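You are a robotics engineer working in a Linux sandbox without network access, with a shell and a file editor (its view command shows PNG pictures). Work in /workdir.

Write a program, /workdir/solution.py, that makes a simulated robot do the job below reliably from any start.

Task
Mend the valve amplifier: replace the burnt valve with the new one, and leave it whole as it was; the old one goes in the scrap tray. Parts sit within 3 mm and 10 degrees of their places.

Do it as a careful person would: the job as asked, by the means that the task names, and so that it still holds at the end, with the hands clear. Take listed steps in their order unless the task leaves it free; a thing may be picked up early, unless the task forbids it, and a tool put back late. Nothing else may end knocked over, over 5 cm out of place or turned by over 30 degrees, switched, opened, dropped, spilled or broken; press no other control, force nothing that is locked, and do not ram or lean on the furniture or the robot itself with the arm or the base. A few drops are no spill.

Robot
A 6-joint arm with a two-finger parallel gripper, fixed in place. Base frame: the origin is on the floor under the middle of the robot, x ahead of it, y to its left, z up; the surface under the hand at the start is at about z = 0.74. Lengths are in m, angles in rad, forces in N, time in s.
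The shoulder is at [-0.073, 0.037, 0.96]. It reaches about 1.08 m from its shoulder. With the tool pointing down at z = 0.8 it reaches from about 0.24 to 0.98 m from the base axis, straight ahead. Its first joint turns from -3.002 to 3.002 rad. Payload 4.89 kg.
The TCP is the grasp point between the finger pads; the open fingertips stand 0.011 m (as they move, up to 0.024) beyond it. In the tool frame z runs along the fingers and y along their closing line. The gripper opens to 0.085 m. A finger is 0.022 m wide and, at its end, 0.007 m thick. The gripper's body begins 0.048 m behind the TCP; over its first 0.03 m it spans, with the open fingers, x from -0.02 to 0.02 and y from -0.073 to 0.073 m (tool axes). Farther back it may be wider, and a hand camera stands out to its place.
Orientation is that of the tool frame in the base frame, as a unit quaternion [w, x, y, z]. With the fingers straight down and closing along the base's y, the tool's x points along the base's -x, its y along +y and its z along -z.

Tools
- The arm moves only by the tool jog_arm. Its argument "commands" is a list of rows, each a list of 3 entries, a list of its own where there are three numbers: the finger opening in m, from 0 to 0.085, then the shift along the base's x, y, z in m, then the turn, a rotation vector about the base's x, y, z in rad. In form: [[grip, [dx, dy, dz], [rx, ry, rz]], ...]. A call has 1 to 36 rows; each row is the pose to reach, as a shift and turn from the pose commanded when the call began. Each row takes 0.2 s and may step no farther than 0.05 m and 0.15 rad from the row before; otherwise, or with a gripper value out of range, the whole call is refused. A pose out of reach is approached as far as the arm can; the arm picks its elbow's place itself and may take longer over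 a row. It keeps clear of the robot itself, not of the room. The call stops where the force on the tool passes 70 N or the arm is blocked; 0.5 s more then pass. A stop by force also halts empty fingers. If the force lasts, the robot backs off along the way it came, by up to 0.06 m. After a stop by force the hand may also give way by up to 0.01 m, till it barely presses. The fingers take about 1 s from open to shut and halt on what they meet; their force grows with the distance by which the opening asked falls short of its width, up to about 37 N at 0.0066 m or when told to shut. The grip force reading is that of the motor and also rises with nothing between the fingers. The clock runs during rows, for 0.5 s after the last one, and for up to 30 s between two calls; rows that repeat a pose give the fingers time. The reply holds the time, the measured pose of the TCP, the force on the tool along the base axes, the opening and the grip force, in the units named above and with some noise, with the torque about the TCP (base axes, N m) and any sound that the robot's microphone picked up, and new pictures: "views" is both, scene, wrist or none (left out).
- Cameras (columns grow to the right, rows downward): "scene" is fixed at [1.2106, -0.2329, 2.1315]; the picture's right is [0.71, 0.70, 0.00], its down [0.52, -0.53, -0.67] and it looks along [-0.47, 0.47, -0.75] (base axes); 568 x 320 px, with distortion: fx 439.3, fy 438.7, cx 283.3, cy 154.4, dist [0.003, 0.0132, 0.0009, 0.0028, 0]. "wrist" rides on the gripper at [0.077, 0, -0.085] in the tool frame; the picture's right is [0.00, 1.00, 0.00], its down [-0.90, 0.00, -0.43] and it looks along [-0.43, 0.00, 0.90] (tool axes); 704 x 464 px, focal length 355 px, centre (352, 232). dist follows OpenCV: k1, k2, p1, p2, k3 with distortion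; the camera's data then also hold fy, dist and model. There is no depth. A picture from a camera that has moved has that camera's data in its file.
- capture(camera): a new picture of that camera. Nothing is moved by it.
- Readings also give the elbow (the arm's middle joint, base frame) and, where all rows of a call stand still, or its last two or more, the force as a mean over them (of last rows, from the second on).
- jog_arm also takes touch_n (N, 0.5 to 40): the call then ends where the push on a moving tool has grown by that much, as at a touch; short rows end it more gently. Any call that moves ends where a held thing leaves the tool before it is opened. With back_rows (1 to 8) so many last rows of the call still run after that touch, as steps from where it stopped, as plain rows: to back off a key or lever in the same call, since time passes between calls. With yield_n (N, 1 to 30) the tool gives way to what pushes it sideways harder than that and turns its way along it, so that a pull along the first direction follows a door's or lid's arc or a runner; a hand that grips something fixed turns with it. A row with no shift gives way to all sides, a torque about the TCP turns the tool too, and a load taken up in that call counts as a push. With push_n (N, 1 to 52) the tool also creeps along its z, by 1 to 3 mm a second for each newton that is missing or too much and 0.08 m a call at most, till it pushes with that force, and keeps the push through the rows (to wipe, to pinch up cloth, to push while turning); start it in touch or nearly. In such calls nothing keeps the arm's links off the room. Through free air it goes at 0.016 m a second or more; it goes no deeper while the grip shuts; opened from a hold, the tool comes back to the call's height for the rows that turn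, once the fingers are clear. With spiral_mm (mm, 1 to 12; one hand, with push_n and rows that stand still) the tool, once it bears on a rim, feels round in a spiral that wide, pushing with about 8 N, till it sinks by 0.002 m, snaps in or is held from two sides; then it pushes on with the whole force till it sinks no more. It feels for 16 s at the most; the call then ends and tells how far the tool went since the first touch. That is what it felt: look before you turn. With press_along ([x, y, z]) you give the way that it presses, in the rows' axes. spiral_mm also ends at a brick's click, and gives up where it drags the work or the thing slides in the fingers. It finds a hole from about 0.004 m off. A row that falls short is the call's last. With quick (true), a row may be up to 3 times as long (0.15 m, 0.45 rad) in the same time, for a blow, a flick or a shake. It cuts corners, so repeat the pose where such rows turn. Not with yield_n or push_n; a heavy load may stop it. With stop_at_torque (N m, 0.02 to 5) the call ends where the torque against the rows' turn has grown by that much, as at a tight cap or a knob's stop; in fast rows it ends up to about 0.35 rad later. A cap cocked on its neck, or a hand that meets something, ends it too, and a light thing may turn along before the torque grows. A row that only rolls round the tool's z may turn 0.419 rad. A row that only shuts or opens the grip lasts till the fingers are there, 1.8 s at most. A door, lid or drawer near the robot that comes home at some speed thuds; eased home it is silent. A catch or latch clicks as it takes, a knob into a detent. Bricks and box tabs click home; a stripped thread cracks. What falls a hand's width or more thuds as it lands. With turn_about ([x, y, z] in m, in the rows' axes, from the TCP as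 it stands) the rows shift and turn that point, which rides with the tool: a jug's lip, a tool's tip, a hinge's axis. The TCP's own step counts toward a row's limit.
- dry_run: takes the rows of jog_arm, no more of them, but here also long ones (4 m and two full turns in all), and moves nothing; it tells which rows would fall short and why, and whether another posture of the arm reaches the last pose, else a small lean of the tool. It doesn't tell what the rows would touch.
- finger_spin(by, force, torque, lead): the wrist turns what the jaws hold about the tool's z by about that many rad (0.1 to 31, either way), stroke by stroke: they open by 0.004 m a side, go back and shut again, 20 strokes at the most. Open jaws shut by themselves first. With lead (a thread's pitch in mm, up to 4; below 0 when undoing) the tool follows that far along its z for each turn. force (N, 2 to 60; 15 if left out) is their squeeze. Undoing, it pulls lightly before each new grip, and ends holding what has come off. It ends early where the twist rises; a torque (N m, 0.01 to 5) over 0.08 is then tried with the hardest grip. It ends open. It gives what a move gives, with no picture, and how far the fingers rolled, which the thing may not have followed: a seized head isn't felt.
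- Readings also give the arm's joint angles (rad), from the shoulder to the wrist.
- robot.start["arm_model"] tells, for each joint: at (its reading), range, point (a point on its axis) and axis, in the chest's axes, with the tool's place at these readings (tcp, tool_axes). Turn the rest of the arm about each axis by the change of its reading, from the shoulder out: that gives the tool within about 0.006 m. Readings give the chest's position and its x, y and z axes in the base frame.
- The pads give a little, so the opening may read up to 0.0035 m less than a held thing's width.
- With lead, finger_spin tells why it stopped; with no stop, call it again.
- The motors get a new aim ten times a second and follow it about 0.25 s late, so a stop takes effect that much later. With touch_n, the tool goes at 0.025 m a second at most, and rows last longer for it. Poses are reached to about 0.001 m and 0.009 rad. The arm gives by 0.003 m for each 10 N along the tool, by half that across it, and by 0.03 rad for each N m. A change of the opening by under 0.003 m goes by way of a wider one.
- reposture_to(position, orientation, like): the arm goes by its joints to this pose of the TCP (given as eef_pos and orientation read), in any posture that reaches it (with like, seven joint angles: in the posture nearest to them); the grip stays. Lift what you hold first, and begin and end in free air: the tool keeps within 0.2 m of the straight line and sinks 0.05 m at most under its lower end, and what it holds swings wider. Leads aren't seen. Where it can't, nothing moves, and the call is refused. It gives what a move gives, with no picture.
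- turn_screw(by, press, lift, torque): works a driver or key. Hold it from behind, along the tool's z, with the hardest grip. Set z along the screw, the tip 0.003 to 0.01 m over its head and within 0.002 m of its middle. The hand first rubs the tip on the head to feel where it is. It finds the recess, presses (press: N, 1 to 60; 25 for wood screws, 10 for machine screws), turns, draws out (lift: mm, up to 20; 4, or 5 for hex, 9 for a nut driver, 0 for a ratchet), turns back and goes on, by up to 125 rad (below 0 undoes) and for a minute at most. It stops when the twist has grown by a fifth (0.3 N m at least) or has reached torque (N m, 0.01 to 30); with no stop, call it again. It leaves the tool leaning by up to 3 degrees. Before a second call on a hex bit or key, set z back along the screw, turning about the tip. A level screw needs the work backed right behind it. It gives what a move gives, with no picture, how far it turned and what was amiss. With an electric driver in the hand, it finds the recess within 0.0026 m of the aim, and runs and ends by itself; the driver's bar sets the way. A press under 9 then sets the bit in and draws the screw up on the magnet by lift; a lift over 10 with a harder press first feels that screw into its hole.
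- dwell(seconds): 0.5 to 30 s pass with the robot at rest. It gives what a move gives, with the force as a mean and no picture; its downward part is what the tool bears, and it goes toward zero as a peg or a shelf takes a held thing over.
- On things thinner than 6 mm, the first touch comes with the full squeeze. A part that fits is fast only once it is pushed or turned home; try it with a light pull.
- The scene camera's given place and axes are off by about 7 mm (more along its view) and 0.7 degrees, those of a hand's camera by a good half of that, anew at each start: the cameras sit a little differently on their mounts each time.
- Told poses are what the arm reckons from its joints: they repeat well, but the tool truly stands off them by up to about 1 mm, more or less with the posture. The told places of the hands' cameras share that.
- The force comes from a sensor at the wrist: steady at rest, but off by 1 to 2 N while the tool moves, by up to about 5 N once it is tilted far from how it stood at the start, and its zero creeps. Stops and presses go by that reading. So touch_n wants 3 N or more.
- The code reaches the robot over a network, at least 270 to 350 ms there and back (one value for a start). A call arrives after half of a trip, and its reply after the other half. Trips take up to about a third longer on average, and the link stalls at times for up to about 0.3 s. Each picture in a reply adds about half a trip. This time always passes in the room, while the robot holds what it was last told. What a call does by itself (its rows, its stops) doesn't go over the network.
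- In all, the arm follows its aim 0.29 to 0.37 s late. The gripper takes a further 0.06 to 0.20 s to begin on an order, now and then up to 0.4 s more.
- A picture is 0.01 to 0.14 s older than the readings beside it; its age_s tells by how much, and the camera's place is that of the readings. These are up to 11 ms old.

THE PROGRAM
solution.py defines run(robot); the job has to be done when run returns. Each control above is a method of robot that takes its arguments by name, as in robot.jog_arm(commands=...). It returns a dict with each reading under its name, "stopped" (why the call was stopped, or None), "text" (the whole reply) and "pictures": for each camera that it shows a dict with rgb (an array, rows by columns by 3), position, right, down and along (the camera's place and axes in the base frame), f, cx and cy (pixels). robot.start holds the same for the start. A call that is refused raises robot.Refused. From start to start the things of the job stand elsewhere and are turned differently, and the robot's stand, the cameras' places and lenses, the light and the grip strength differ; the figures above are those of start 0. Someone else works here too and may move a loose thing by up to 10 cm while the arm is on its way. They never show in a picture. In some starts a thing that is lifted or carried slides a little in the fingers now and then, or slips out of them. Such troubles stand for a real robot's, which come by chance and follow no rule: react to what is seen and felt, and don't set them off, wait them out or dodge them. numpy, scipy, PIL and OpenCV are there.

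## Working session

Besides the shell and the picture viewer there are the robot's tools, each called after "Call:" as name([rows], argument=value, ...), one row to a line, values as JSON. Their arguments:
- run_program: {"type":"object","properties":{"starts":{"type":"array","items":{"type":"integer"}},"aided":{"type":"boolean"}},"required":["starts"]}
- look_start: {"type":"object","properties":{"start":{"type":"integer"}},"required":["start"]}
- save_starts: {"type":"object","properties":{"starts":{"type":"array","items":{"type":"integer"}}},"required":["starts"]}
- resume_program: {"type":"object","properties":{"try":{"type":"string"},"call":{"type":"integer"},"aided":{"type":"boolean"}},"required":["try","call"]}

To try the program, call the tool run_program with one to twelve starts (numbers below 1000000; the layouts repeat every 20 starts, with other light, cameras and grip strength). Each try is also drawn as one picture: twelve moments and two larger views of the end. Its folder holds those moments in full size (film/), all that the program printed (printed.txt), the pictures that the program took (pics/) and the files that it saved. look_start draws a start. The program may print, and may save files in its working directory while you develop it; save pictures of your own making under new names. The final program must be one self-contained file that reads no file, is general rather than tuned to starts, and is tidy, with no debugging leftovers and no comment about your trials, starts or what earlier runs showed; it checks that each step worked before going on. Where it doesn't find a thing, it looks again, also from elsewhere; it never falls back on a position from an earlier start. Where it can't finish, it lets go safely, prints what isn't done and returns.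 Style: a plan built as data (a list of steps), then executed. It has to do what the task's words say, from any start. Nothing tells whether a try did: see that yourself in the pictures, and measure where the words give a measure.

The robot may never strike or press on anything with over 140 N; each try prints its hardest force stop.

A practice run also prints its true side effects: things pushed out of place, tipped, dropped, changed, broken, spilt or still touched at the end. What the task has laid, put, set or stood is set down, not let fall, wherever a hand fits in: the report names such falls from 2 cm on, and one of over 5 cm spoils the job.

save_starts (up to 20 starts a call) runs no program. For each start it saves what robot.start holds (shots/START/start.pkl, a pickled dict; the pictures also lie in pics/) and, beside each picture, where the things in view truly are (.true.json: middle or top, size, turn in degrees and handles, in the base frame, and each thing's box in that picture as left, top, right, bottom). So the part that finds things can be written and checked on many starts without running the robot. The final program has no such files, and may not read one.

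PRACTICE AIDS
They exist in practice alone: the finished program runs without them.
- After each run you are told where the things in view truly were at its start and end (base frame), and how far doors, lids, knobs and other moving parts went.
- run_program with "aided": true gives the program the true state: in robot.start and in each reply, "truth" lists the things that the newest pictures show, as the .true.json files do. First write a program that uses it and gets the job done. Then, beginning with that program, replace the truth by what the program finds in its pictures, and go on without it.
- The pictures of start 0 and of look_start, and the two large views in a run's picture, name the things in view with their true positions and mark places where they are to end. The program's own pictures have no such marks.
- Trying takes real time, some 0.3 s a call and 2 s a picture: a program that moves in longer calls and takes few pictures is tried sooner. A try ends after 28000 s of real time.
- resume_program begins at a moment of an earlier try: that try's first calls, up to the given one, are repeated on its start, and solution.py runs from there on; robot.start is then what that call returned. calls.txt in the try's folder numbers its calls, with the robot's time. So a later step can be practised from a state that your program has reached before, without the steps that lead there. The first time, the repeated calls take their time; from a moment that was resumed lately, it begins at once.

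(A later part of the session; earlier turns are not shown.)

```bash
cd /workdir && ls . src dev runs && cat src/00_head.py src/10_outline.py src/20_models.py src/25_hand.py
```

```text
.:
dev
pics
runs
shots
solution.py
src
start0

dev:
aided1.py
ba.py
ba2.py
base.py
cal.pkl
cal0.pkl
geo.py
lib.py
mont.py
pad.py
pr.py

runs:
002_start2
003_start2
004_start2
006_start0
006_start2
006_start3
006_start4
007_start1
007_start10
007_start11
007_start13
007_start15
007_start16
007_start17
007_start19
007_start5
007_start6
007_start8
007_start9

src:
00_head.py
10_outline.py
20_models.py
25_hand.py
30_view.py
40_find.py
"""Replace the burnt valve of a valve amplifier.

Things are found by fitting their outlines to wrist pictures, moves are checked
against a box model of the bench, and the job is the list PLAN at the end.
Lengths are in m and angles in rad; a pose is a 4 x 4 matrix in the base frame.
"""
from dataclasses import dataclass
from itertools import product
from typing import Callable

import cv2
import numpy as np
from numpy.linalg import inv, norm
from scipy import ndimage
from scipy.spatial.transform import Rotation

X, Y, Z = np.eye(3)
QUARTER = np.pi / 2


class Setback(Exception):
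    """A step did not go as meant; it may be tried again after a fresh look."""


# ------------------------------------------------------------------- poses

def shift(x=0.0, y=0.0, z=0.0):
    pose = np.eye(4)
    pose[:3, 3] = x, y, z
    return pose


def turn(vector):
    pose = np.eye(4)
    pose[:3, :3] = cv2.Rodrigues(np.asarray(vector, float))[0]
    return pose


def twist(six):
    return shift(*six[:3]) @ turn(six[3:])


def untwist(pose):
    return np.r_[pose[:3, 3], Rotation.from_matrix(pose[:3, :3]).as_rotvec()]


def placed(pose, points):
    return np.asarray(points) @ pose[:3, :3].T + pose[:3, 3]


def wrap(angle):
    return (angle + np.pi) % (2 * np.pi) - np.pi


def heading(vector):
    return np.arctan2(vector[1], vector[0])


def tilt(pose):
    return np.arccos(np.clip(pose[2, 2], -1, 1))


def apart(a, b):
    return norm(a[:3, 3] - b[:3, 3])


def around(count):
    return np.arange(count) * 2 * np.pi / count


def levelled(pose):
    return shift(*pose[:3, 3]) @ turn(Z * heading(pose[:3, 0]))


def hand_pose(point, look, pitch=0.0, roll=0.0):
    """Fingers down, the camera facing the heading `look`; pitch swings the fingers that way."""
    return shift(*point) @ turn(Z * look) @ turn(-Y * pitch) @ turn(X * roll) @ turn(Y * np.pi)


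def hand_angles(pose):
    upright = (pose @ turn(Y * np.pi))[:3, :3]
    return Rotation.from_matrix(upright).as_euler("ZYX") * (1, -1, 1)


# ---------------------------------------------------------------- outlines
# An outline has one row for each edge point: its place, tangent and outward
# direction, the picture layer that shows it, and its sign (1: inside higher).

BRIGHT, DARK, EITHER, WARM = (0, 1), (0, -1), (0, 0), (1, 1)


def edges(points, tangents, outward, kind):
    rows = np.empty((len(points), 11))
    rows[:, :3], rows[:, 3:6], rows[:, 6:9], rows[:, 9:] = points, tangents, outward, kind
    return rows


def line(start, end, outward, kind, count):
    span = np.subtract(end, start)
    shares = (np.arange(count)[:, None] + 0.5) / count
    return edges(start + shares * span, span / norm(span), outward, kind)


def arc(centre, radius, middle, half, kind, count):
    angles = middle + half * ((np.arange(count) + 0.5) * 2 / count - 1)
    cos, sin = np.cos(angles)[:, None], np.sin(angles)[:, None]
    return edges(centre + radius * (cos * X + sin * Y), cos * Y - sin * X, cos * X + sin * Y, kind)


def polygon(corners, kind, counts):
    corners = np.asarray(corners, float)
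    return np.vstack([line(a, b, (a + b) / 2 - corners.mean(0), kind, count)
                      for a, b, count in zip(corners, np.roll(corners, -1, 0), counts)])


def drum(eye, radius, low, high, kind, count):
    """Silhouette of a cylinder about the z axis."""
    facing = heading(eye)
    half = np.arccos(min(1.0, radius / max(norm(eye[:2]), 1e-6)))
    parts = []
    for height, end_seen in ((low, eye[2] < low), (high, eye[2] > high)):
        middle, width = (facing + np.pi, np.pi - half) if end_seen else (facing, half)
        parts.append(arc(Z * height, radius, middle, width, kind, round(count * width / QUARTER)))
    for angle in (facing - half, facing + half) if half > 0 else ():
        out = np.array([np.cos(angle), np.sin(angle), 0])
        parts.append(line(radius * out + Z * low, radius * out + Z * high, out, kind, count // 2))
    return np.vstack(parts)


def dome(eye, height, radius, kind, count):
    """Silhouette of the upper half of a ball on the z axis."""
    sight = eye - Z * height
    sine = radius / norm(sight)
    sight = sight / norm(sight)
    side = np.array([-np.sin(heading(sight)), np.cos(heading(sight)), 0])
    other = np.cross(sight, side)
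    cos, sin = np.cos(around(count))[:, None], np.sin(around(count))[:, None]
    out = sine * sight + np.sqrt(1 - sine ** 2) * (cos * side + sin * other)
    return edges(Z * height + radius * out, cos * other - sin * side, out, kind)[out[:, 2] > 0]


def block(eye, low, high, kind, pitch, inset=0.0):
    """Silhouette of a box, without `inset` at the ends of its level edges."""
    bounds = np.array([low, high], float)
    seen = np.array([eye < bounds[0], eye > bounds[1]])
    parts = []
    for along, i, j in product(range(3), (0, 1), (0, 1)):
        a, b = (along + 1) % 3, (along + 2) % 3
        if seen[i, a] != seen[j, b]:
            ends, out = bounds.copy(), np.zeros(3)
            ends[:, a], ends[:, b] = bounds[i, a], bounds[j, b]
            ends[:, along] += (inset, -inset) if along < 2 else 0
            out[a], out[b] = 2 * i - 1, 2 * j - 1
            parts.append(line(*ends, out, kind, round(np.ptp(ends[:, along]) / pitch)))
    return np.vstack(parts)


# ------------------------------------------------------------------- parts
# Each part's frame lies at its foot. The amplifier's lies under its middle
# socket, with the front and the arrows towards -y; a valve's stripe faces -y.

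DECK = 0.056                    # top of the chassis
SOCKETS = (-0.058, 0.0, 0.058)  # along the amplifier's x
SOCKET_TOP = 0.060
SPIGOT = 0.014                  # what a valve sinks into a socket or the stand
VALVE_RADIUS, GLASS_RADIUS = 0.016, 0.0145
COLLAR, DOME = 0.025, 0.0775    # middles of a valve's black base and of its dome
VALVE_MIDDLE = 0.046
CAGE = np.array([0.088, 0.028, 0.096])    # half length, half width, height
KNOB, KNOB_RADIUS = 0.110, 0.011
TRAY = np.array([0.070, 0.0425, 0.032])
TRAY_FLOOR = 0.004
STAND = np.array([0.035, 0.030, 0.024])
LEAFLET_LEAN = 0.3


def cage_outline(eye):
    lid = CAGE * [(-1, -1, 1), (1, -1, 1), (1, 1, 1), (-1, 1, 1)]
    parts = [block(eye, CAGE * (-1, -1, 0), CAGE, DARK, 0.007)]
    if eye[2] > CAGE[2]:
        rim = polygon(lid, EITHER, (16, 6, 16, 6))
        parts.append(rim[((eye - rim[:, :3]) * rim[:, 6:9]).sum(1) > 0])
    if eye[2] > KNOB - 0.3 * abs(eye[1]):
        parts.append(drum(eye, KNOB_RADIUS, KNOB - 0.0055, KNOB + 0.0055, BRIGHT, 12))
    return np.vstack(parts)


def chassis_outline(eye):
    """The front panel and the top of the capacitor."""
    can = np.array([0.006, 0.084, 0.107])
    panel = [(x, -0.0345, z) for x, z in ((-0.125, 0.007), (0.125, 0.007), (0.125, DECK), (-0.125, DECK))]
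    parts = []
    if eye[1] > -0.06 - 0.2 * eye[2]:
        parts.append(arc(can, 0.0163, heading(can - eye), 1.5, BRIGHT, 14))
    if eye[1] < -0.06:
        parts.append(polygon(panel, BRIGHT, (24, 8, 36, 8)))
    return np.vstack(parts)


def caged_amplifier_outline(eye):
    cage = cage_outline(eye - Z * DECK)
    cage[:, 2] += DECK
    return np.vstack([chassis_outline(eye), cage])


def open_amplifier_outline(eye):
    arrow = np.array([(-0.004, -0.0265, DECK), (0.004, -0.0265, DECK), (0, -0.0185, DECK)])
    return np.vstack([chassis_outline(eye)] + [polygon(arrow + X * x, BRIGHT, (3, 3, 3)) for x in SOCKETS])


def socket_outline(eye):
    """An empty socket, in the frame of the valve that belongs in it."""
    return drum(eye, 0.0175, SPIGOT - 0.0037, SPIGOT - 0.0003, BRIGHT, 24)


def in_sight(rows, eye, heights, radius):
    """The rows that are not hidden behind balls at these heights on the z axis."""
    rays = (eye - rows[:, :3]) / norm(eye - rows[:, :3], axis=1, keepdims=True)
    to_balls = np.outer(heights, Z)[:, None] - rows[:, :3]
    ahead = (to_balls * rays).sum(2)
    return rows[~((ahead > 0) & ((to_balls ** 2).sum(2) - ahead ** 2 < radius ** 2)).any(0)]


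def glass_sides(eye, count):
    rows = drum(eye, GLASS_RADIUS, 0.038, DOME, EITHER, count)
    return rows[rows[:, 5] == 1]


def valve_outline(eye):
    base = drum(eye, VALVE_RADIUS, SPIGOT + 0.0005, 0.0355, DARK, 16)
    discs = [arc(Z * height, 0.012, heading(eye), 1.3, BRIGHT, 8) for height in (0.0415, 0.073)]
    return np.vstack([in_sight(base, eye, (0.052, 0.064, DOME), 0.0135),
                      in_sight(np.vstack(discs), eye, (DOME + 0.007,), 0.010),
                      glass_sides(eye, 10), dome(eye, DOME, GLASS_RADIUS, EITHER, 28)])


def striped_valve_outline(eye):
    stripe = [(x, -0.0162, z) for x, z in ((-0.0015, 0.016), (0.0015, 0.016), (0.0015, 0.034), (-0.0015, 0.034))]
    return np.vstack([valve_outline(eye), polygon(stripe, BRIGHT, (3, 7, 3, 7))])


def burnt_valve_outline(eye):
    base = drum(eye, VALVE_RADIUS, SPIGOT + 0.0005, 0.0355, EITHER, 12)
    return np.vstack([in_sight(base, eye, (0.040, 0.052, 0.064, DOME), GLASS_RADIUS),
                      arc(Z * 0.036, 0.015, heading(eye), 1.0, EITHER, 8),
                      arc(Z * DOME, GLASS_RADIUS, heading(eye), 1.2, EITHER, 12),
                      glass_sides(eye, 16), dome(eye, DOME, GLASS_RADIUS, EITHER, 28)])


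def tray_outline(eye):
    return block(eye, TRAY * (-1, -1, 0.3), TRAY, WARM, 0.005, inset=0.012)


def stand_outline(eye):
    return np.vstack([block(eye, STAND * (-1, -1, 0), STAND, WARM, 0.005),
                      arc(Z * STAND[2], 0.0108, 0, np.pi, DARK, 30)])


def leaflet_outline(_):
    """The foot and the sides of the leaning card."""
    up = 0.2 * np.array([0, np.sin(LEAFLET_LEAN), np.cos(LEAFLET_LEAN)])
    return np.vstack([line(-0.21 * X, 0.21 * X, -up, BRIGHT, 40)]
                     + [line(end * X, end * X + up, end * X, BRIGHT, 20) for end in (-0.21, 0.21)])


# -------------------------------------------------------- hand and obstacles

CAMERA = shift(0.077, 0, -0.085) @ turn(Y * -0.4451) @ turn(Z * QUARTER)


def fingertip(opening):
    """How far the fingertips stand beyond the TCP."""
    return np.sqrt(0.0571 ** 2 - (opening / 2 - 0.0049) ** 2) - 0.032


def finger_balls(opening):
    """Centres (tool frame) and radii of balls that fill the two fingers."""
    tip, inner = fingertip(opening), opening / 2
    balls = [(x, inner + 0.0037, tip - back, 0.004)
             for x in (-0.0075, 0, 0.0075) for back in np.arange(0.0035, 0.04, 0.0055)]
    balls += [(x, inner + out, tip - back, radius) for x in (-0.007, 0.007)
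              for out, back, radius in ((0.009, 0.024, 0.005), (0.009, 0.032, 0.005),
                                        (0.009, 0.044, 0.009), (0.017, 0.047, 0.008),
                                        (0.025, 0.051, 0.008))]
    balls = np.vstack([balls, np.multiply(balls, (1, -1, 1, 1))])
    return balls[:, :3], balls[:, 3]
```

```bash
cd /workdir && cat src/30_view.py src/40_find.py
```

```text
# ---------------------------------------------------------------- pictures

class View:
    """A wrist picture. `mounting` is the shared correction of the camera's told pose."""

    def __init__(self, picture, opening, mounting):
        axes = np.column_stack([picture[name] for name in ("right", "down", "along")])
        self.told = shift(*picture["position"]) @ turn(Rotation.from_matrix(axes).as_rotvec())
        self.hand = self.told @ inv(CAMERA)
        self.mounting = mounting
        self.focal = picture["f"]
        self.centre = np.array([picture["cx"], picture["cy"]]) - 0.5
        self.rgb = cv2.GaussianBlur(np.asarray(picture["rgb"], np.float32), (0, 0), 0.7)
        self.grey = self.rgb.mean(2)
        red, _, blue = np.moveaxis(self.rgb, 2, 0)
        self.layers = np.stack([self.grey, 60 + 120 * (red - blue) / (red + blue + 20)])
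        fingers = np.zeros(self.grey.shape, np.uint8)
        for centre, radius in zip(*finger_balls(opening)):
            point = placed(self.hand, centre)
            size = 1.25 * self.focal * radius / placed(inv(self.camera), point)[2]
            cv2.circle(fingers, np.rint(self.project(point)).astype(int).tolist(), int(size), 1, -1)
        self.unblocked = np.pad(fingers[3:-3, 3:-3] == 0, 3)

    @property
    def camera(self):
        return self.told @ self.mounting

    def project(self, points):
        camera = self.camera
        local = (points - camera[:3, 3]) @ camera[:3, :3]
        return local[..., :2] / np.maximum(local[..., 2:], 1e-3) * self.focal + self.centre

    def on_level(self, pixel, height):
        camera = self.camera
        ray = camera[:3, :3] @ np.append((pixel - self.centre) / self.focal, 1)
        return camera[:3, 3] + ray * (height - camera[2, 3]) / min(ray[2], -1e-3)

    def scale(self, point):
        """Pixels to a metre at this point."""
        return self.focal / max(placed(inv(self.camera), point)[2], 0.05)

    def nearest(self, pixels):
        """Index of the picture's nearest pixels."""
        cell = np.clip(np.rint(pixels), 0, np.subtract(self.grey.shape[::-1], 1)).astype(int)
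        return cell[..., 1], cell[..., 0]

    def shows(self, points):
        return self.unblocked[self.nearest(self.project(points))]

    def sample(self, layer, pixels):
        where = np.broadcast_arrays(layer, pixels[..., 1], pixels[..., 0])
        return ndimage.map_coordinates(self.layers, where, order=1, mode="nearest")

    def trace(self, outline, pose):
        """The outline of a thing at this pose, with its pixels and their outward normals."""
        rows = outline(placed(inv(pose), self.camera[:3, 3]))
        pixels = self.project(placed(pose, rows[:, :3]))
        along = self.project(placed(pose, rows[:, :3] + 1e-4 * rows[:, 3:6])) - pixels
        out = self.project(placed(pose, rows[:, :3] + 1e-4 * rows[:, 6:9])) - pixels
        normals = along[:, ::-1] * (1, -1) / (norm(along, axis=1, keepdims=True) + 1e-12)
        return rows, pixels, normals * np.sign((normals * out).sum(1, keepdims=True))

    def match(self, outline, pose, reach):
        """Edges within `reach` pixels: model points, pixels, normals, and how many were sought."""
        rows, pixels, normals = self.trace(outline, pose)
        steps = np.arange(-reach - 1.5, reach + 1.6, 0.5)
        profile = self.sample(rows[:, 9:10], pixels[:, None] + steps[:, None] * normals[:, None])
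        fall = signed(profile[:, :-4] - profile[:, 4:], rows[:, 10:11])
        before, peak, after, steps = fall[:, :-2], fall[:, 1:-1], fall[:, 2:], steps[3:-3]
        distinct = (peak >= before) & (peak > after) & (peak > 2 + 0.04 * profile[:, 3:-3])
        best = np.arange(len(rows)), np.argmax(distinct * peak / (1 + (steps / reach) ** 2), 1)
        bend = np.minimum(before[best] - 2 * peak[best] + after[best], -1e-6)
        offset = steps[best[1]] + 0.25 * (before[best] - after[best]) / bend
        sought = self.unblocked[self.nearest(pixels)]
        found = sought & distinct[best]
        targets = pixels + offset[:, None] * normals
        return rows[found, :3], targets[found], normals[found], sought.sum()


def signed(fall, sign):
    return np.where(sign == 0, np.abs(fall), sign * fall)


def refine(views, outline, guess, freedom, reaches=(6, 4, 3, 2, 2), camera_freedom=(0,) * 6):
    """Fit a pose to the edges in the views; `freedom` is its spread along and about its own axes.

    With `camera_freedom` the camera's mounting is fitted too. Returns the pose
    and the share of the outline that lies on an edge.
    """
    spread = np.r_[freedom, camera_freedom]
    mounting = views[0].mounting
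    first = mounting.copy()
    state = np.zeros(12)

    def misses(trial):
        pose = guess @ twist((trial * spread)[:6])
        mounting[:] = first @ twist((trial * spread)[6:])
        return np.concatenate([((view.project(placed(pose, points)) - pixels) * normals).sum(1)
                               for view, (points, pixels, normals, _) in zip(views, matches)])

    for reach in reaches:
        matches = [view.match(outline, guess @ twist((state * spread)[:6]), reach) for view in views]
        miss = misses(state)
        slopes = np.column_stack([(misses(state + 0.01 * unit) - miss) / 0.01 if free else 0 * miss
                                  for unit, free in zip(np.eye(12), spread)])
        change = np.zeros(12)
        for softness in np.geomspace(reach, reach / 4, 6):
            weighted = slopes.T / (1 + ((miss + slopes @ change) / softness) ** 2) / softness ** 2 / 4
            change = -np.linalg.solve(weighted @ slopes + np.eye(12), weighted @ miss + state)
        state += change
        miss = misses(state)
    sought = sum(match[3] for match in matches)
    return guess @ twist((state * spread)[:6]), (np.abs(miss) < 1.2).sum() / max(sought, 30)


def search(views, outline, guesses, span, pitch, keep=3):
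    """The best few of the guesses, each slid over the bench by up to `span`."""
    steps = np.arange(-span, span + pitch / 2, pitch)
    slides = np.array(list(product(steps, steps, [0.0])))
    scored = []
    for guess in guesses:
        total, count = np.zeros((2, len(slides)))
        for view in views:
            rows, _, normals = view.trace(outline, guess)
            pixels = view.project(placed(guess, rows[:, :3]) + slides[:, None])
            gap = normals * max(1.5, 0.7 * pitch * view.scale(guess[:3, 3]))
            inner, outer = (view.layers[(rows[:, 9].astype(int), *view.nearest(pixels + side))]
                            for side in (-gap, gap))
            contrast = signed(inner - outer, rows[:, 10]) / (inner + outer + 20)
            seen = view.unblocked[view.nearest(pixels)]
            total += (np.clip(contrast, -0.2, 0.2) / 0.2 * seen).sum(1)
            count += seen.sum(1) + 0.3 * (~seen).sum(1)
        best = np.argmax(total / count)
        scored.append(((total / count)[best], shift(*slides[best]) @ guess))
    return [pose for _, pose in sorted(scored, key=lambda entry: -entry[0])[:keep]]


# ---------------------------------------------------------- finding things

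FLAT = (0.01, 0.01, 0.001, 0.005, 0.005, 0.2)      # freedoms for refine()
UPRIGHT = (0.01, 0.01, 0.001, 0.01, 0.01, 0)
LYING = (0.001, 0.01, 0.01, 0.2, 0.01, 0)
LOOSE = (0.01, 0.01, 0.01, 0.15, 0.15, 0.15)


def blobs(views, weights, level, radius, count):
    """Places on a level where a mix of the colours stands out from its surroundings."""
    pitch = radius / 4
    steps = np.arange(-0.5, 0.5, pitch)
    found = []
    for view in views:
        grid = view.on_level(view.centre, level) + steps[:, None, None] * X + steps[:, None] * Y
        pixels = view.project(grid).astype(np.float32)
        flat = cv2.remap(np.log(view.rgb + 15) @ np.float32(weights), pixels, None,
                         cv2.INTER_LINEAR, borderMode=cv2.BORDER_REPLICATE)
        flat = cv2.GaussianBlur(flat, (0, 0), 1.5)
        ring = [np.roll(flat, (round(8 * np.cos(a)), round(8 * np.sin(a))), (0, 1)) for a in around(12)]
        height = (flat - np.sort(ring, 0)[8]) * view.shows(grid)
        peaks = (height == ndimage.maximum_filter(height, 7)) & (height > 0.1)
        found += sorted(zip(height[peaks], grid[peaks]), key=lambda peak: -peak[0])[:count]
    places = []
    for _, place in sorted(found, key=lambda peak: -peak[0]):
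        if all(norm(place - other) > radius / 2 for other in places):
            places.append(place)
    return places


def best_fit(views, outline, guesses, span, pitch, freedom):
    fits = [refine(views, outline, guess, freedom) for guess in search(views, outline, guesses, span, pitch)]
    return max(fits, key=lambda fit: fit[1], default=(None, 0.0))


def find_amplifier(view, bench):
    knobs = blobs([view], (1, 1, -1), bench + DECK + KNOB, KNOB_RADIUS, 3)
    guesses = [shift(*knob[:2], bench) @ turn(Z * yaw) for knob in knobs for yaw in around(72)]
    return best_fit([view], caged_amplifier_outline, guesses, 0.004, 0.004, (0.01, 0.01, 0.01, 0.02, 0.02, 0.2))


def find_tray(views, bench):
    guesses = [shift(*place[:2], bench) @ turn(Z * yaw / 2)
               for place in blobs(views, (1, -1, 0), bench + 0.02, 0.05, 2) for yaw in around(24)]
    return best_fit(views, tray_outline, guesses, 0.03, 0.005, FLAT)


def find_stand(views, bench):
    guesses = [shift(*place[:2], bench) @ turn(Z * yaw / 2)
               for place in blobs(views, (0, 1, -1), bench + 0.02, 0.035, 3) for yaw in around(18)]
    return best_fit(views, stand_outline, guesses, 0.024, 0.004, FLAT)


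def find_cage(views, floors, allowed):
    """The cage, standing or on its side on one of the floors."""
    fits = []
    for floor in floors:
        for rest, level, yaws, freedom in (
                (np.eye(4), KNOB, around(36) / 2, FLAT),
                (turn(X * QUARTER), CAGE[1], around(72), (0.01, 0.001, 0.01, 0.02, 0.2, 0.005))):
            guesses = [shift(*knob) @ turn(Z * yaw) @ rest @ shift(z=-KNOB) for knob in
                       filter(allowed, blobs(views, (2, 1, -2), floor + level, KNOB_RADIUS, 4)) for yaw in yaws]
            fits.append(best_fit(views, cage_outline, guesses, 0.004, 0.004, freedom))
    return max(fits, key=lambda fit: fit[1])


def find_valve(views, floors, allowed, burnt=False):
    """A loose valve, standing or lying on one of the floors."""
    outline, mark, weights = (burnt_valve_outline, DOME, Y) if burnt else (valve_outline, COLLAR, -Y)
    fits = []
    for floor in floors:
        for rest, level, yaws, freedom in (
                (np.eye(4), mark, [0], UPRIGHT),
                (turn(Y * (QUARTER + 0.03)), VALVE_RADIUS, around(30), LYING)):
            guesses = [shift(*place) @ turn(Z * yaw) @ rest @ shift(z=-mark) for place in
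                       filter(allowed, blobs(views, weights, floor + level, VALVE_RADIUS, 25)) for yaw in yaws]
            fits.append(best_fit(views, outline, guesses, 0.010, 0.002, freedom))
    return max(fits, key=lambda fit: fit[1])


def find_stripe(views, valve):
    """The valve's pose turned about its axis so that -y meets its white stripe, or None."""
    angles = around(180)
    out = np.column_stack([np.sin(angles), -np.cos(angles), 0 * angles])
    points = out[:, None] * VALVE_RADIUS + np.outer(np.linspace(0.019, 0.031, 7), Z)
    best, found = 0.55, None
    for view in views:
        sight = placed(inv(valve), view.camera[:3, 3]) - points[:, 3]
        seen = ((sight * out).sum(1) > 0.2 * norm(sight, axis=1)) & view.shows(placed(valve, points)).all(1)
        shade = np.log(np.median(view.sample(0, view.project(placed(valve, points))), 1) + 10)
        ridge = ndimage.uniform_filter1d(shade, 3, mode="wrap") - np.maximum(np.roll(shade, 6), np.roll(shade, -6))
        if (ridge * seen).max() > best:
            best, found = (ridge * seen).max(), valve @ turn(Z * angles[np.argmax(ridge * seen)])
    return found
```

```bash
cd /workdir && cat dev/lib.py dev/base.py dev/aided1.py dev/pad.py; cat dev/mont.py dev/pr.py
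```

```text
import glob,pickle,sys,time
from PIL import Image
for _f in sorted(glob.glob('/workdir/src/*.py')): exec(compile(open(_f).read(),_f,'exec'))
np.set_printoptions(precision=4,suppress=True,linewidth=170)
def load(run,name,mounting,k=0):
    fs=sorted(glob.glob(f'/workdir/runs/{run}/*{name}.pkl'))
    if not fs: return None
    D=pickle.load(open(fs[k],'rb')); v=View(D['pic'],D['read']['gripper_width'],mounting); v.raw=D['pic']['rgb']; v.read=D['read']
    t=D['truth']; v.truth={x['name']:x for x in t}; vs=[x for x in t if x['name']=='valve']
    v.truth['new']=vs[2] if len(vs)>2 else None; v.amp=shift(*vs[1]['centre'][:2],0.74)
    return v
def draw(v,items,box=None,sc=2,mask=False):
    im=v.raw.copy()
    if mask: im[~v.unblocked,2]=150
    im=cv2.resize(im,None,fx=sc,fy=sc,interpolation=cv2.INTER_CUBIC)
    for outline,pose in items:
        rows,px,n=v.trace(outline,pose)
        for p,r in zip(px,rows):
            if abs(p).max()<2000: cv2.circle(im,np.rint((p+.5)*sc-.5).astype(int).tolist(),1,{1:(255,0,0),-1:(0,255,0),0:(0,200,255)}[int(r[10])],-1)
    if box is not None:
        if np.isscalar(box):
            c=np.clip(np.median(px,0),box,(704-box,464-box)); box=(c[0]-box,c[1]-box,c[0]+box,c[1]+box)
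        b=(np.array(box)*sc).astype(int); im=im[b[1]:b[3],b[0]:b[2]]
    return im
def sheet(ims,cols,f='/tmp/a.png'):
    w=max(i.shape[1] for i in ims);h=max(i.shape[0] for i in ims)
    M=Image.new('RGB',(w*cols,h*((len(ims)+cols-1)//cols)))
    for i,im in enumerate(ims): M.paste(Image.fromarray(im),(i%cols*w,i//cols*h))
    M.save(f)
RUNS=[r.split('/')[-1] for r in sorted(glob.glob('/workdir/runs/00[67]_*'))]
import numpy as np, cv2, pickle, time
from scipy.spatial.transform import Rotation as Rot
np.set_printoptions(precision=4,suppress=True,linewidth=160)
def q2R(q): return Rot.from_quat([q[1],q[2],q[3],q[0]]).as_matrix()
def R2q(R):
    q=Rot.from_matrix(R).as_quat(); return [float(q[3]),float(q[0]),float(q[1]),float(q[2])]
def rv(v): return Rot.from_rotvec(v).as_matrix()
def down(look, pitch=0.0):
    """look: heading in which the camera looks (tool -x); pitch: fingers lean towards that heading"""
    R0=np.diag([-1.,1,-1])
    return rv([0,0,look])@rv([0,-pitch,0])@R0
class Arm:
    def __init__(s,robot):
        s.r=robot; s.last=robot.start
        s.p=np.array(s.last['eef_pos']); s.R=q2R(s.last['orientation']); s.g=0.085
        s.n=0
    def sync(s):
        s.p=np.array(s.last['eef_pos']); s.R=q2R(s.last['orientation'])
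    def go(s,p=None,R=None,g=None,step=0.04,astep=0.14,hold=0,**kw):
        p=s.p if p is None else np.array(p,float); R=s.R if R is None else R
        if g is not None: s.g=g
        while True:
            d=p-s.p; w=Rot.from_matrix(R@s.R.T).as_rotvec()
            n=max(1,int(np.ceil(max(np.linalg.norm(d)/step,np.linalg.norm(w)/astep))))
            m=min(n,36-hold)
            rows=[[s.g,(d*k/n).tolist(),(w*k/n).tolist()] for k in range(1,m+1)]
            rows+=[rows[-1]]*hold
            s.last=s.r.jog_arm(commands=rows,**kw)
            if s.last['stopped'] or 'push_n' in kw or 'yield_n' in kw:
                print('STOP',s.last['stopped']); s.sync(); return s.last
            s.p=s.p+d*m/n; s.R=rv(w*m/n)@s.R
            if m==n: return s.last
    def show(s,tag=''):
        l=s.last
        print(tag,'t',l['t'],'p',l['eef_pos'],'err',(np.array(l['eef_pos'])-s.p)*1000,'rot',np.degrees(Rot.from_matrix(q2R(l['orientation'])@s.R.T).as_rotvec()),'F',l['force'],'M',l['moment'],'w',l['gripper_width'],l['grasp_force'],{k:v for k,v in l.items() if k not in ('t','eef_pos','orientation','force','moment','gripper_width','grasp_force','text','pictures','elbow','joint angles','stopped',"joints allow a turn about the tool's z of",'chest position','chest axes','truth','arm_model')})
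    def snap(s,name,cam='wrist'):
        r=s.r.capture(camera=cam)
        pickle.dump(dict(pic=r['pictures'][cam],read={k:v for k,v in s.last.items() if k!='pictures'},truth=r.get('truth')),open(f'{name}.pkl','wb'))
        return r
def things(robot):
    t=robot.start['truth']
    return t['things'] if isinstance(t,dict) and 'things' in t else t
H=np.pi/2
def wrap(a): return (a+np.pi)%(2*np.pi)-np.pi
def run(robot):
    a=Arm(robot)
    def T(name=None):
        t=a.snap(f'p{a.n:02d}_{name}')['truth'] if name else robot.start['truth']
        a.n+=1
        v=[x for x in t if x['name']=='valve']
        o=dict(new=v[2],cage=[x for x in t if x['name']=='valve cage'][0],old=[x for x in t if x['name']=='burnt valve'][0],tray=[x for x in t if x['name']=='scrap'][0])
        print('  T',name,' | '.join(f"{k} {x.get('centre',x.get('top'))} {x['yaw']} {x.get('tilt')}" for k,x in o.items()))
        return o
    t=T()
    c=np.array(t['cage']['centre']); c[2]=0
    D=down(H)
    a.go(c+[0,-0.08,1.15],down(H,-0.2)); T('s0')
    a.go(c+[-0.3,-0.05,1.12],down(H,-0.3)); T('s1')
    a.go(c+[-0.05,-0.03,1.03],down(0.3,0)); T('c0')
    a.go(c+[0.05,-0.03,1.03],down(np.pi-0.3,0)); T('c1')
    a.go(c+[0,-0.07,0.98],down(H,0.15)); t=T('c2')
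    n=np.array(t['new']['centre']); n[2]=0
    for k,h in enumerate((H+2.0,H,H-2.0)):
        a.go(n+[0,0,0.96],down(h)); T(f'n{k}')
    a.go(c+[0,0,0.97],D,g=0.05); T('k0')
    a.go(c+[0,0,0.915],D); T('k1')
    a.go(g=0.0); a.show('grip'); T('k2')
    a.go(c+[0,0,1.015],D,step=0.01,hold=2); a.show('lift'); T('k3')
    pk=c+[-0.45,-0.06,0]
    a.go(c+[-0.27,0,1.015],D,step=0.03); a.show('over')
    a.go(pk+[0,0,0.98],D,step=0.03); a.show('over')
    a.go(pk+[0,0,0.87],D,step=0.03); a.show('over'); T('k4')
    a.go(pk+[0,0,0.85],D,step=0.002,touch_n=4); a.show('down')
    a.go(g=0.05); T('k5')
    a.go(pk+[0,0,0.96],D); T('k6')
    b=c+[0.058,0,0]
    a.go(b+[0,0,0.96],D,g=0.044); T('b0')
    G=down(H,0.6)
    gp=b+[0,0,0.850]-G[:,2]*0.012
    a.go(gp+[0,0,0.08],G); 
    a.go(gp,G,step=0.015); a.show('at old'); T('b1')
    a.go(g=0.0); a.show('grip'); T('b2')
    a.go(gp+[0,0,0.02],G,step=0.003); a.show('pull'); 
    a.go(gp+[0,0,0.07],G,step=0.015); a.show('pull'); t=T('b3')
    tr=np.array(t['tray']['top']); y=np.radians(t['tray']['yaw'])
    h=min((y,y+np.pi),key=lambda h:abs(wrap(h-2.6))); 
    h=0.5+wrap(h-0.5)
    if abs(np.sin(y))>0.5: h=min((y,y+np.pi),key=lambda h:abs(wrap(h+1.57))); h=wrap(h)
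    print('tray heading',h)
    hd=np.array([np.cos(h),np.sin(h),0])
    L=down(h,0.6-H)
    lp=tr+[0,0,0.0155]+hd*0.018-L[:,2]*0.012
    a.go(gp+[0,0,0.12],G,step=0.02)
    a.go([lp[0],lp[1],0.97],down((H+h)/2,0),step=0.03); a.show('carry')
    a.go([lp[0],lp[1],0.9],L,step=0.03); a.show('carry'); t=T('t0')
    tr=np.array(t['tray']['top']);lp=tr+[0,0,0.0155]+hd*0.018-L[:,2]*0.012
    a.go(lp+[0,0,0.05],L,step=0.02); a.go(lp+[0,0,0.01],L,step=0.02); a.show('carry'); T('t1')
    a.go(lp-[0,0,0.005],L,step=0.002,touch_n=4); a.show('lay')
    a.go(g=0.044); T('t2')
    a.go(lp+[0,0,0.15],L); t=T('t3')
    if t['new']['tilt']>10: 
        a.go([lp[0],lp[1],0.98],down((H+h)/2,0),step=0.03)
    else:
        n=np.array(t['new']['centre']); n[2]=0
        h2=0.9+wrap(H+np.radians(t['new']['yaw'])-0.9); 
        h3=np.clip(h2,-1.9,3.6)
        a.go([lp[0],lp[1],0.98],down((h3+h)/2,0),step=0.03)
        a.go(n+[0,0,0.95],down(h3),g=0.085); t=T('m0')
        for k in range(2):
            n=np.array(t['new']['centre']); n[2]=0
            a.go(n+[0,0,0.885],down(h3),g=0.05); t=T('m1')
        n=np.array(t['new']['centre']); n[2]=0
        h2=h2+wrap(H+np.radians(t['new']['yaw'])-h2)
        a.go(n+[0,0,0.885],down(h3),g=0.05)
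        a.go(n+[0,0,0.819],down(h3),step=0.015); T('m2')
        a.go(g=0.0); a.show('grip'); t=T('m3')
        a.go(n+[0,0,0.98],step=0.02); a.show('lift'); T('m4')
        a.go((n+b)/2+[0,0,0.98],down((H+h3)/2),step=0.02)
        I=down(H+h3-h2)
        a.go(b+[0,0,0.98],I,step=0.02); a.show('carry');  T('m5')
        a.go(b+[0,0,0.89],I,step=0.02); a.show('carry'); t=T('m6')
        d=b-t['new']['centre']; d[2]=0
        if np.linalg.norm(d)<0.01:
            a.go(b+d+[0,0,0.885],I,step=0.02)
            a.go(b+d+[0,0,0.860],I,step=0.002,touch_n=5); a.show('touch'); T('m7')
            a.go(hold=10,push_n=20); a.show('push'); print(a.last['text']); T('m8')
            a.go(g=0.044); a.show('open'); T('m9')
        a.go(b+[0,0,0.96],I); a.sync(); T('m10')
    a.go(pk+[0,0,0.98],D,g=0.05); t=T('r0')
    for k in range(2):
        pk=np.array(t['cage']['centre']); pk[2]=0
        K=down(H+np.radians(t['cage']['yaw']))
        a.go(pk+[0,0,0.91],K); t=T('r1')
    a.go(pk+[0,0,0.859],K,step=0.02)
    a.go(g=0.0); a.show('grip'); T('r2')
    a.go(pk+[0,0,1.015],K,step=0.02); a.show('lift')
    a.go(c+[0,0,1.015],D,step=0.03); a.show('carry'); t=T('r3')
    d=c-t['cage']['centre']; d[2]=0
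    if np.linalg.norm(d)>0.01: return
    K=down(H-np.radians(t['cage']['yaw']))
    a.go(c+d+[0,0,0.945],K,step=0.01); T('r4')
    a.go(c+d+[0,0,0.905],K,step=0.002,touch_n=5); a.show('down'); T('r5')
    a.go(g=0.05); T('r6')
    a.go(c+[0,0,1.0],D); T('r7')
_run=run
def run(robot):
    try: _run(robot)
    finally: print(' '*3000)
import sys,pickle
from PIL import Image
import numpy as np
# usage: mont.py out cols scale files...
out=sys.argv[1]; cols=int(sys.argv[2]); sc=float(sys.argv[3]); fs=sys.argv[4:]
ims=[]
for f in fs:
    crop=None
    if '@' in f:
        f,c=f.split('@'); crop=tuple(map(int,c.split(',')))
    import glob; f=glob.glob(f)[0]
    im=Image.fromarray(pickle.load(open(f,'rb'))['pic']['rgb']) if f.endswith('pkl') else Image.open(f).convert('RGB')
    if crop: im=im.crop(crop)
    ims.append(im.resize((int(im.width*sc),int(im.height*sc)),Image.BICUBIC))
w=max(i.width for i in ims);h=max(i.height for i in ims)
M=Image.new('RGB',(w*cols,h*((len(ims)+cols-1)//cols)))
for i,im in enumerate(ims): M.paste(im,(i%cols*w,i//cols*h))
M.save(out)
import sys,re
last={}
for l in open(sys.argv[1]):
    l=l.rstrip()
    if l.startswith('  T'):
        p=l.split(None,2); ch=[]
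        for x in p[2].split(' | '):
            k=x.split()[0]
            if last.get(k)!=x: ch.append(x)
            last[k]=x
        if ch: print('  T',p[1],' | '.join(ch))
    elif l and not l.startswith('STOP') and not re.match('(joint|elbow|chest|orient|moment|eef|force|t:|gr.*:)',l):
        l=re.sub(r" rot \[[^\]]*\]| M \[[^\]]*\]| F \[[^\]]*\]|: \"the force on.*got\"",'',l); print(l[:200])
```

```bash
cd /workdir && python3 dev/mont.py /tmp/a.png 3 0.8 'runs/007_start15/*s0.pkl' 'runs/007_start15/*s1.pkl' 'runs/007_start15/*c0.pkl' 'runs/007_start15/*c1.pkl' 'runs/007_start15/*c2.pkl' 'runs/007_start15/*k3.pkl'; ls shots; ls runs/007_start15 | head -60; cat dev/ba2.py; cat dev/geo.py
```

```text
0
1
10
11
12
13
14
15
16
17
18
19
2
21
22
24
3
35
4
41
5
6
7
8
9
calls.txt
film
film.png
p01_s0.pkl
p02_s1.pkl
p03_c0.pkl
p04_c1.pkl
p05_c2.pkl
p06_n0.pkl
p07_n1.pkl
p08_n2.pkl
p09_k0.pkl
p10_k1.pkl
p11_k2.pkl
p12_k3.pkl
p13_k4.pkl
p14_k5.pkl
p15_k6.pkl
p16_b0.pkl
p17_b1.pkl
p18_b2.pkl
p19_b3.pkl
p20_t0.pkl
p21_t1.pkl
p22_t2.pkl
p23_t3.pkl
p24_r0.pkl
p25_r1.pkl
p26_r1.pkl
p27_r2.pkl
p28_r3.pkl
p29_r4.pkl
p30_r5.pkl
p31_r6.pkl
p32_r7.pkl
pics
printed.txt
solution.py
exec(open('dev/lib.py').read())
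import copy
C=pickle.load(open('dev/cal0.pkl','rb'))
D=dict(a=.0883,b=.0283,zt=.152,kr=.011,k0=.1605,k1=.1715,pf=-.0345,pz=.056,pl=.125,pz0=.007,cx=.006,cy=.084,cz=.107,cr=.0163,b0=.028,z0=.056,px=.011,pi=.0015,po=.0078,t0=.0385,t1=.0058)
names=list(D); d0=np.array(list(D.values())); nd=len(d0)
def model(d,v):
  a,b,zt,kr,k0,k1,pf,pz,pl,pz0,cx,cy,cz,cr,b0,z0,px,pi,po,t0,t1=d
  def o(eye):
    if v.pad:
        w=v.read['gripper_width']; tip=fingertip(w); i=w/2
        return np.vstack([polygon(np.array([(px,i+pi,tip-t0),(px,i+po,tip-t0),(px,i+po,tip-t1),(px,i+pi,tip-t1)])*(1,s,1),BRIGHT,(4,10,4,10)) for s in (1,-1)])
    E=[drum(eye,kr,k0,k1,BRIGHT,14)]
    if eye[1]>-.09: E.append(arc((cx,cy,cz),cr,heading(eye-(.009,.08,0))+np.pi,1.5,BRIGHT,14))
    if eye[1]<-.06: E.append(polygon([(-pl,pf,pz0),(pl,pf,pz0),(pl,pf,pz),(-pl,pf,pz)],BRIGHT,(30,8,30,8))); E.append(line((-a,-b0,z0),(a,-b0,z0),-Y-Z,DARK,20))
    if eye[0]<.08: E.append(line((a,-b,zt),(a,b,zt),X,DARK,10))
    if eye[0]>-.08: E.append(line((-a,-b,zt),(-a,b,zt),-X,DARK,10))
    if eye[1]<.02: E.append(line((-a,b,zt),(a,b,zt),Y,DARK,20))
    return np.vstack(E)
  return o
V=[];M=[]
for k,r in enumerate(RUNS):
    m=np.eye(4);M.append(m)
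    for n in 's0 s1 c0 c1 c2 n0 n1 n2 k0'.split():
        v=load(r,n,m); v.k=k; v.pad=False; v.name=n; V.append(v); del v.rgb
        if n in('c2','k0','c0'): u=copy.copy(v); u.pad=True; V.append(u)
x=np.r_[d0,np.concatenate([np.r_[untwist(C[r]),0,0,0,0] for r in RUNS])]
def setc(x):
    for k,m in enumerate(M): m[:]=twist(x[nd+10*k:][:6])
def pose(v,x):
    y=x[nd+10*v.k+6:][:4]; return v.hand if v.pad else v.amp@twist([*y[:3],0,0,y[3]])
W=np.array([1e5]*nd+([4e4]*3+[2e4]*3+[2e6]*3+[2e5])*len(RUNS)); W[[2,5,7,15,16]]=1e10
xp=np.r_[d0,np.zeros(len(x)-nd)]
for L in (8,6,4,3,2,2,2):
    setc(x)
    for v in V:
        o=model(x[:nd],v); v.eye=placed(inv(pose(v,x)),v.camera[:3,3]); P,v.tg,v.n,_=v.match(o,pose(v,x),L); A=o(v.eye)[:,:3]
        v.i=np.array([np.argmin(norm(A-p,axis=1)) for p in P],int); v.P=P
        v.dP=[]
        for i in range(nd):
            B=model(x[:nd]+1e-7*np.eye(nd)[i],v)(v.eye)[:,:3]; v.dP.append((B-A)[v.i]/1e-7 if len(B)==len(A) else 0*P)
        v.dP=np.array(v.dP)
    x0=x.copy()
    def res(x):
        setc(x); return np.concatenate([((v.project(placed(pose(v,x),v.P+np.tensordot(x[:nd]-x0[:nd],v.dP,1)))-v.tg)*v.n).sum(1) for v in V])
    kk=np.concatenate([[v.k]*len(v.i) for v in V]).astype(int)
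    r=res(x); J=np.zeros((len(r),len(x)))
    for i in range(nd):
        y=x.copy();y[i]+=1e-5;J[:,i]=(res(y)-r)/1e-5
    for i in range(10):
        y=x.copy();y[nd+i::10]+=1e-5;J[np.arange(len(r)),nd+10*kk+i]=(res(y)-r)/1e-5
    dx=0*x
    for it in range(8):
        w=1/(1+((r+J@dx)/(L/3))**2); dx=-np.linalg.solve(J.T@(J*w[:,None])+np.diag(W),J.T@(w*r)+W*(x-xp))
    x+=dx; print(L,len(r),np.median(abs(res(x))))
print({n:round(float(v),4) for n,v in zip(names,x)}); print((x[nd:].reshape(-1,10)*1000).round(1))
r=res(x); nn=np.concatenate([[v.name+str(v.pad)]*len(v.i) for v in V])
print({str(n):np.median(abs(r[nn==n])).round(2).item() for n in np.unique(nn)})
pickle.dump(dict(zip(RUNS,M)),open('dev/cal.pkl','wb'))
import numpy as np,pickle,cv2
np.set_printoptions(precision=4,suppress=True,linewidth=160)
def load(f): return pickle.load(open(f,'rb'))['pic']
def ray(p,u,v):
    d=p['along']+p['right']*(u-p['cx'])/p['f']+p['down']*(v-p['cy'])/p['f']; return d/np.linalg.norm(d)
def onz(p,u,v,z):
    d=ray(p,u,v); return p['position']+d*(z-p['position'][2])/d[2]
def tri(obs):
    A=np.zeros((3,3));b=np.zeros(3)
    for p,u,v in obs:
        d=ray(p,u,v);M=np.eye(3)-np.outer(d,d);A+=M;b+=M@p['position']
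    return np.linalg.solve(A,b)
```

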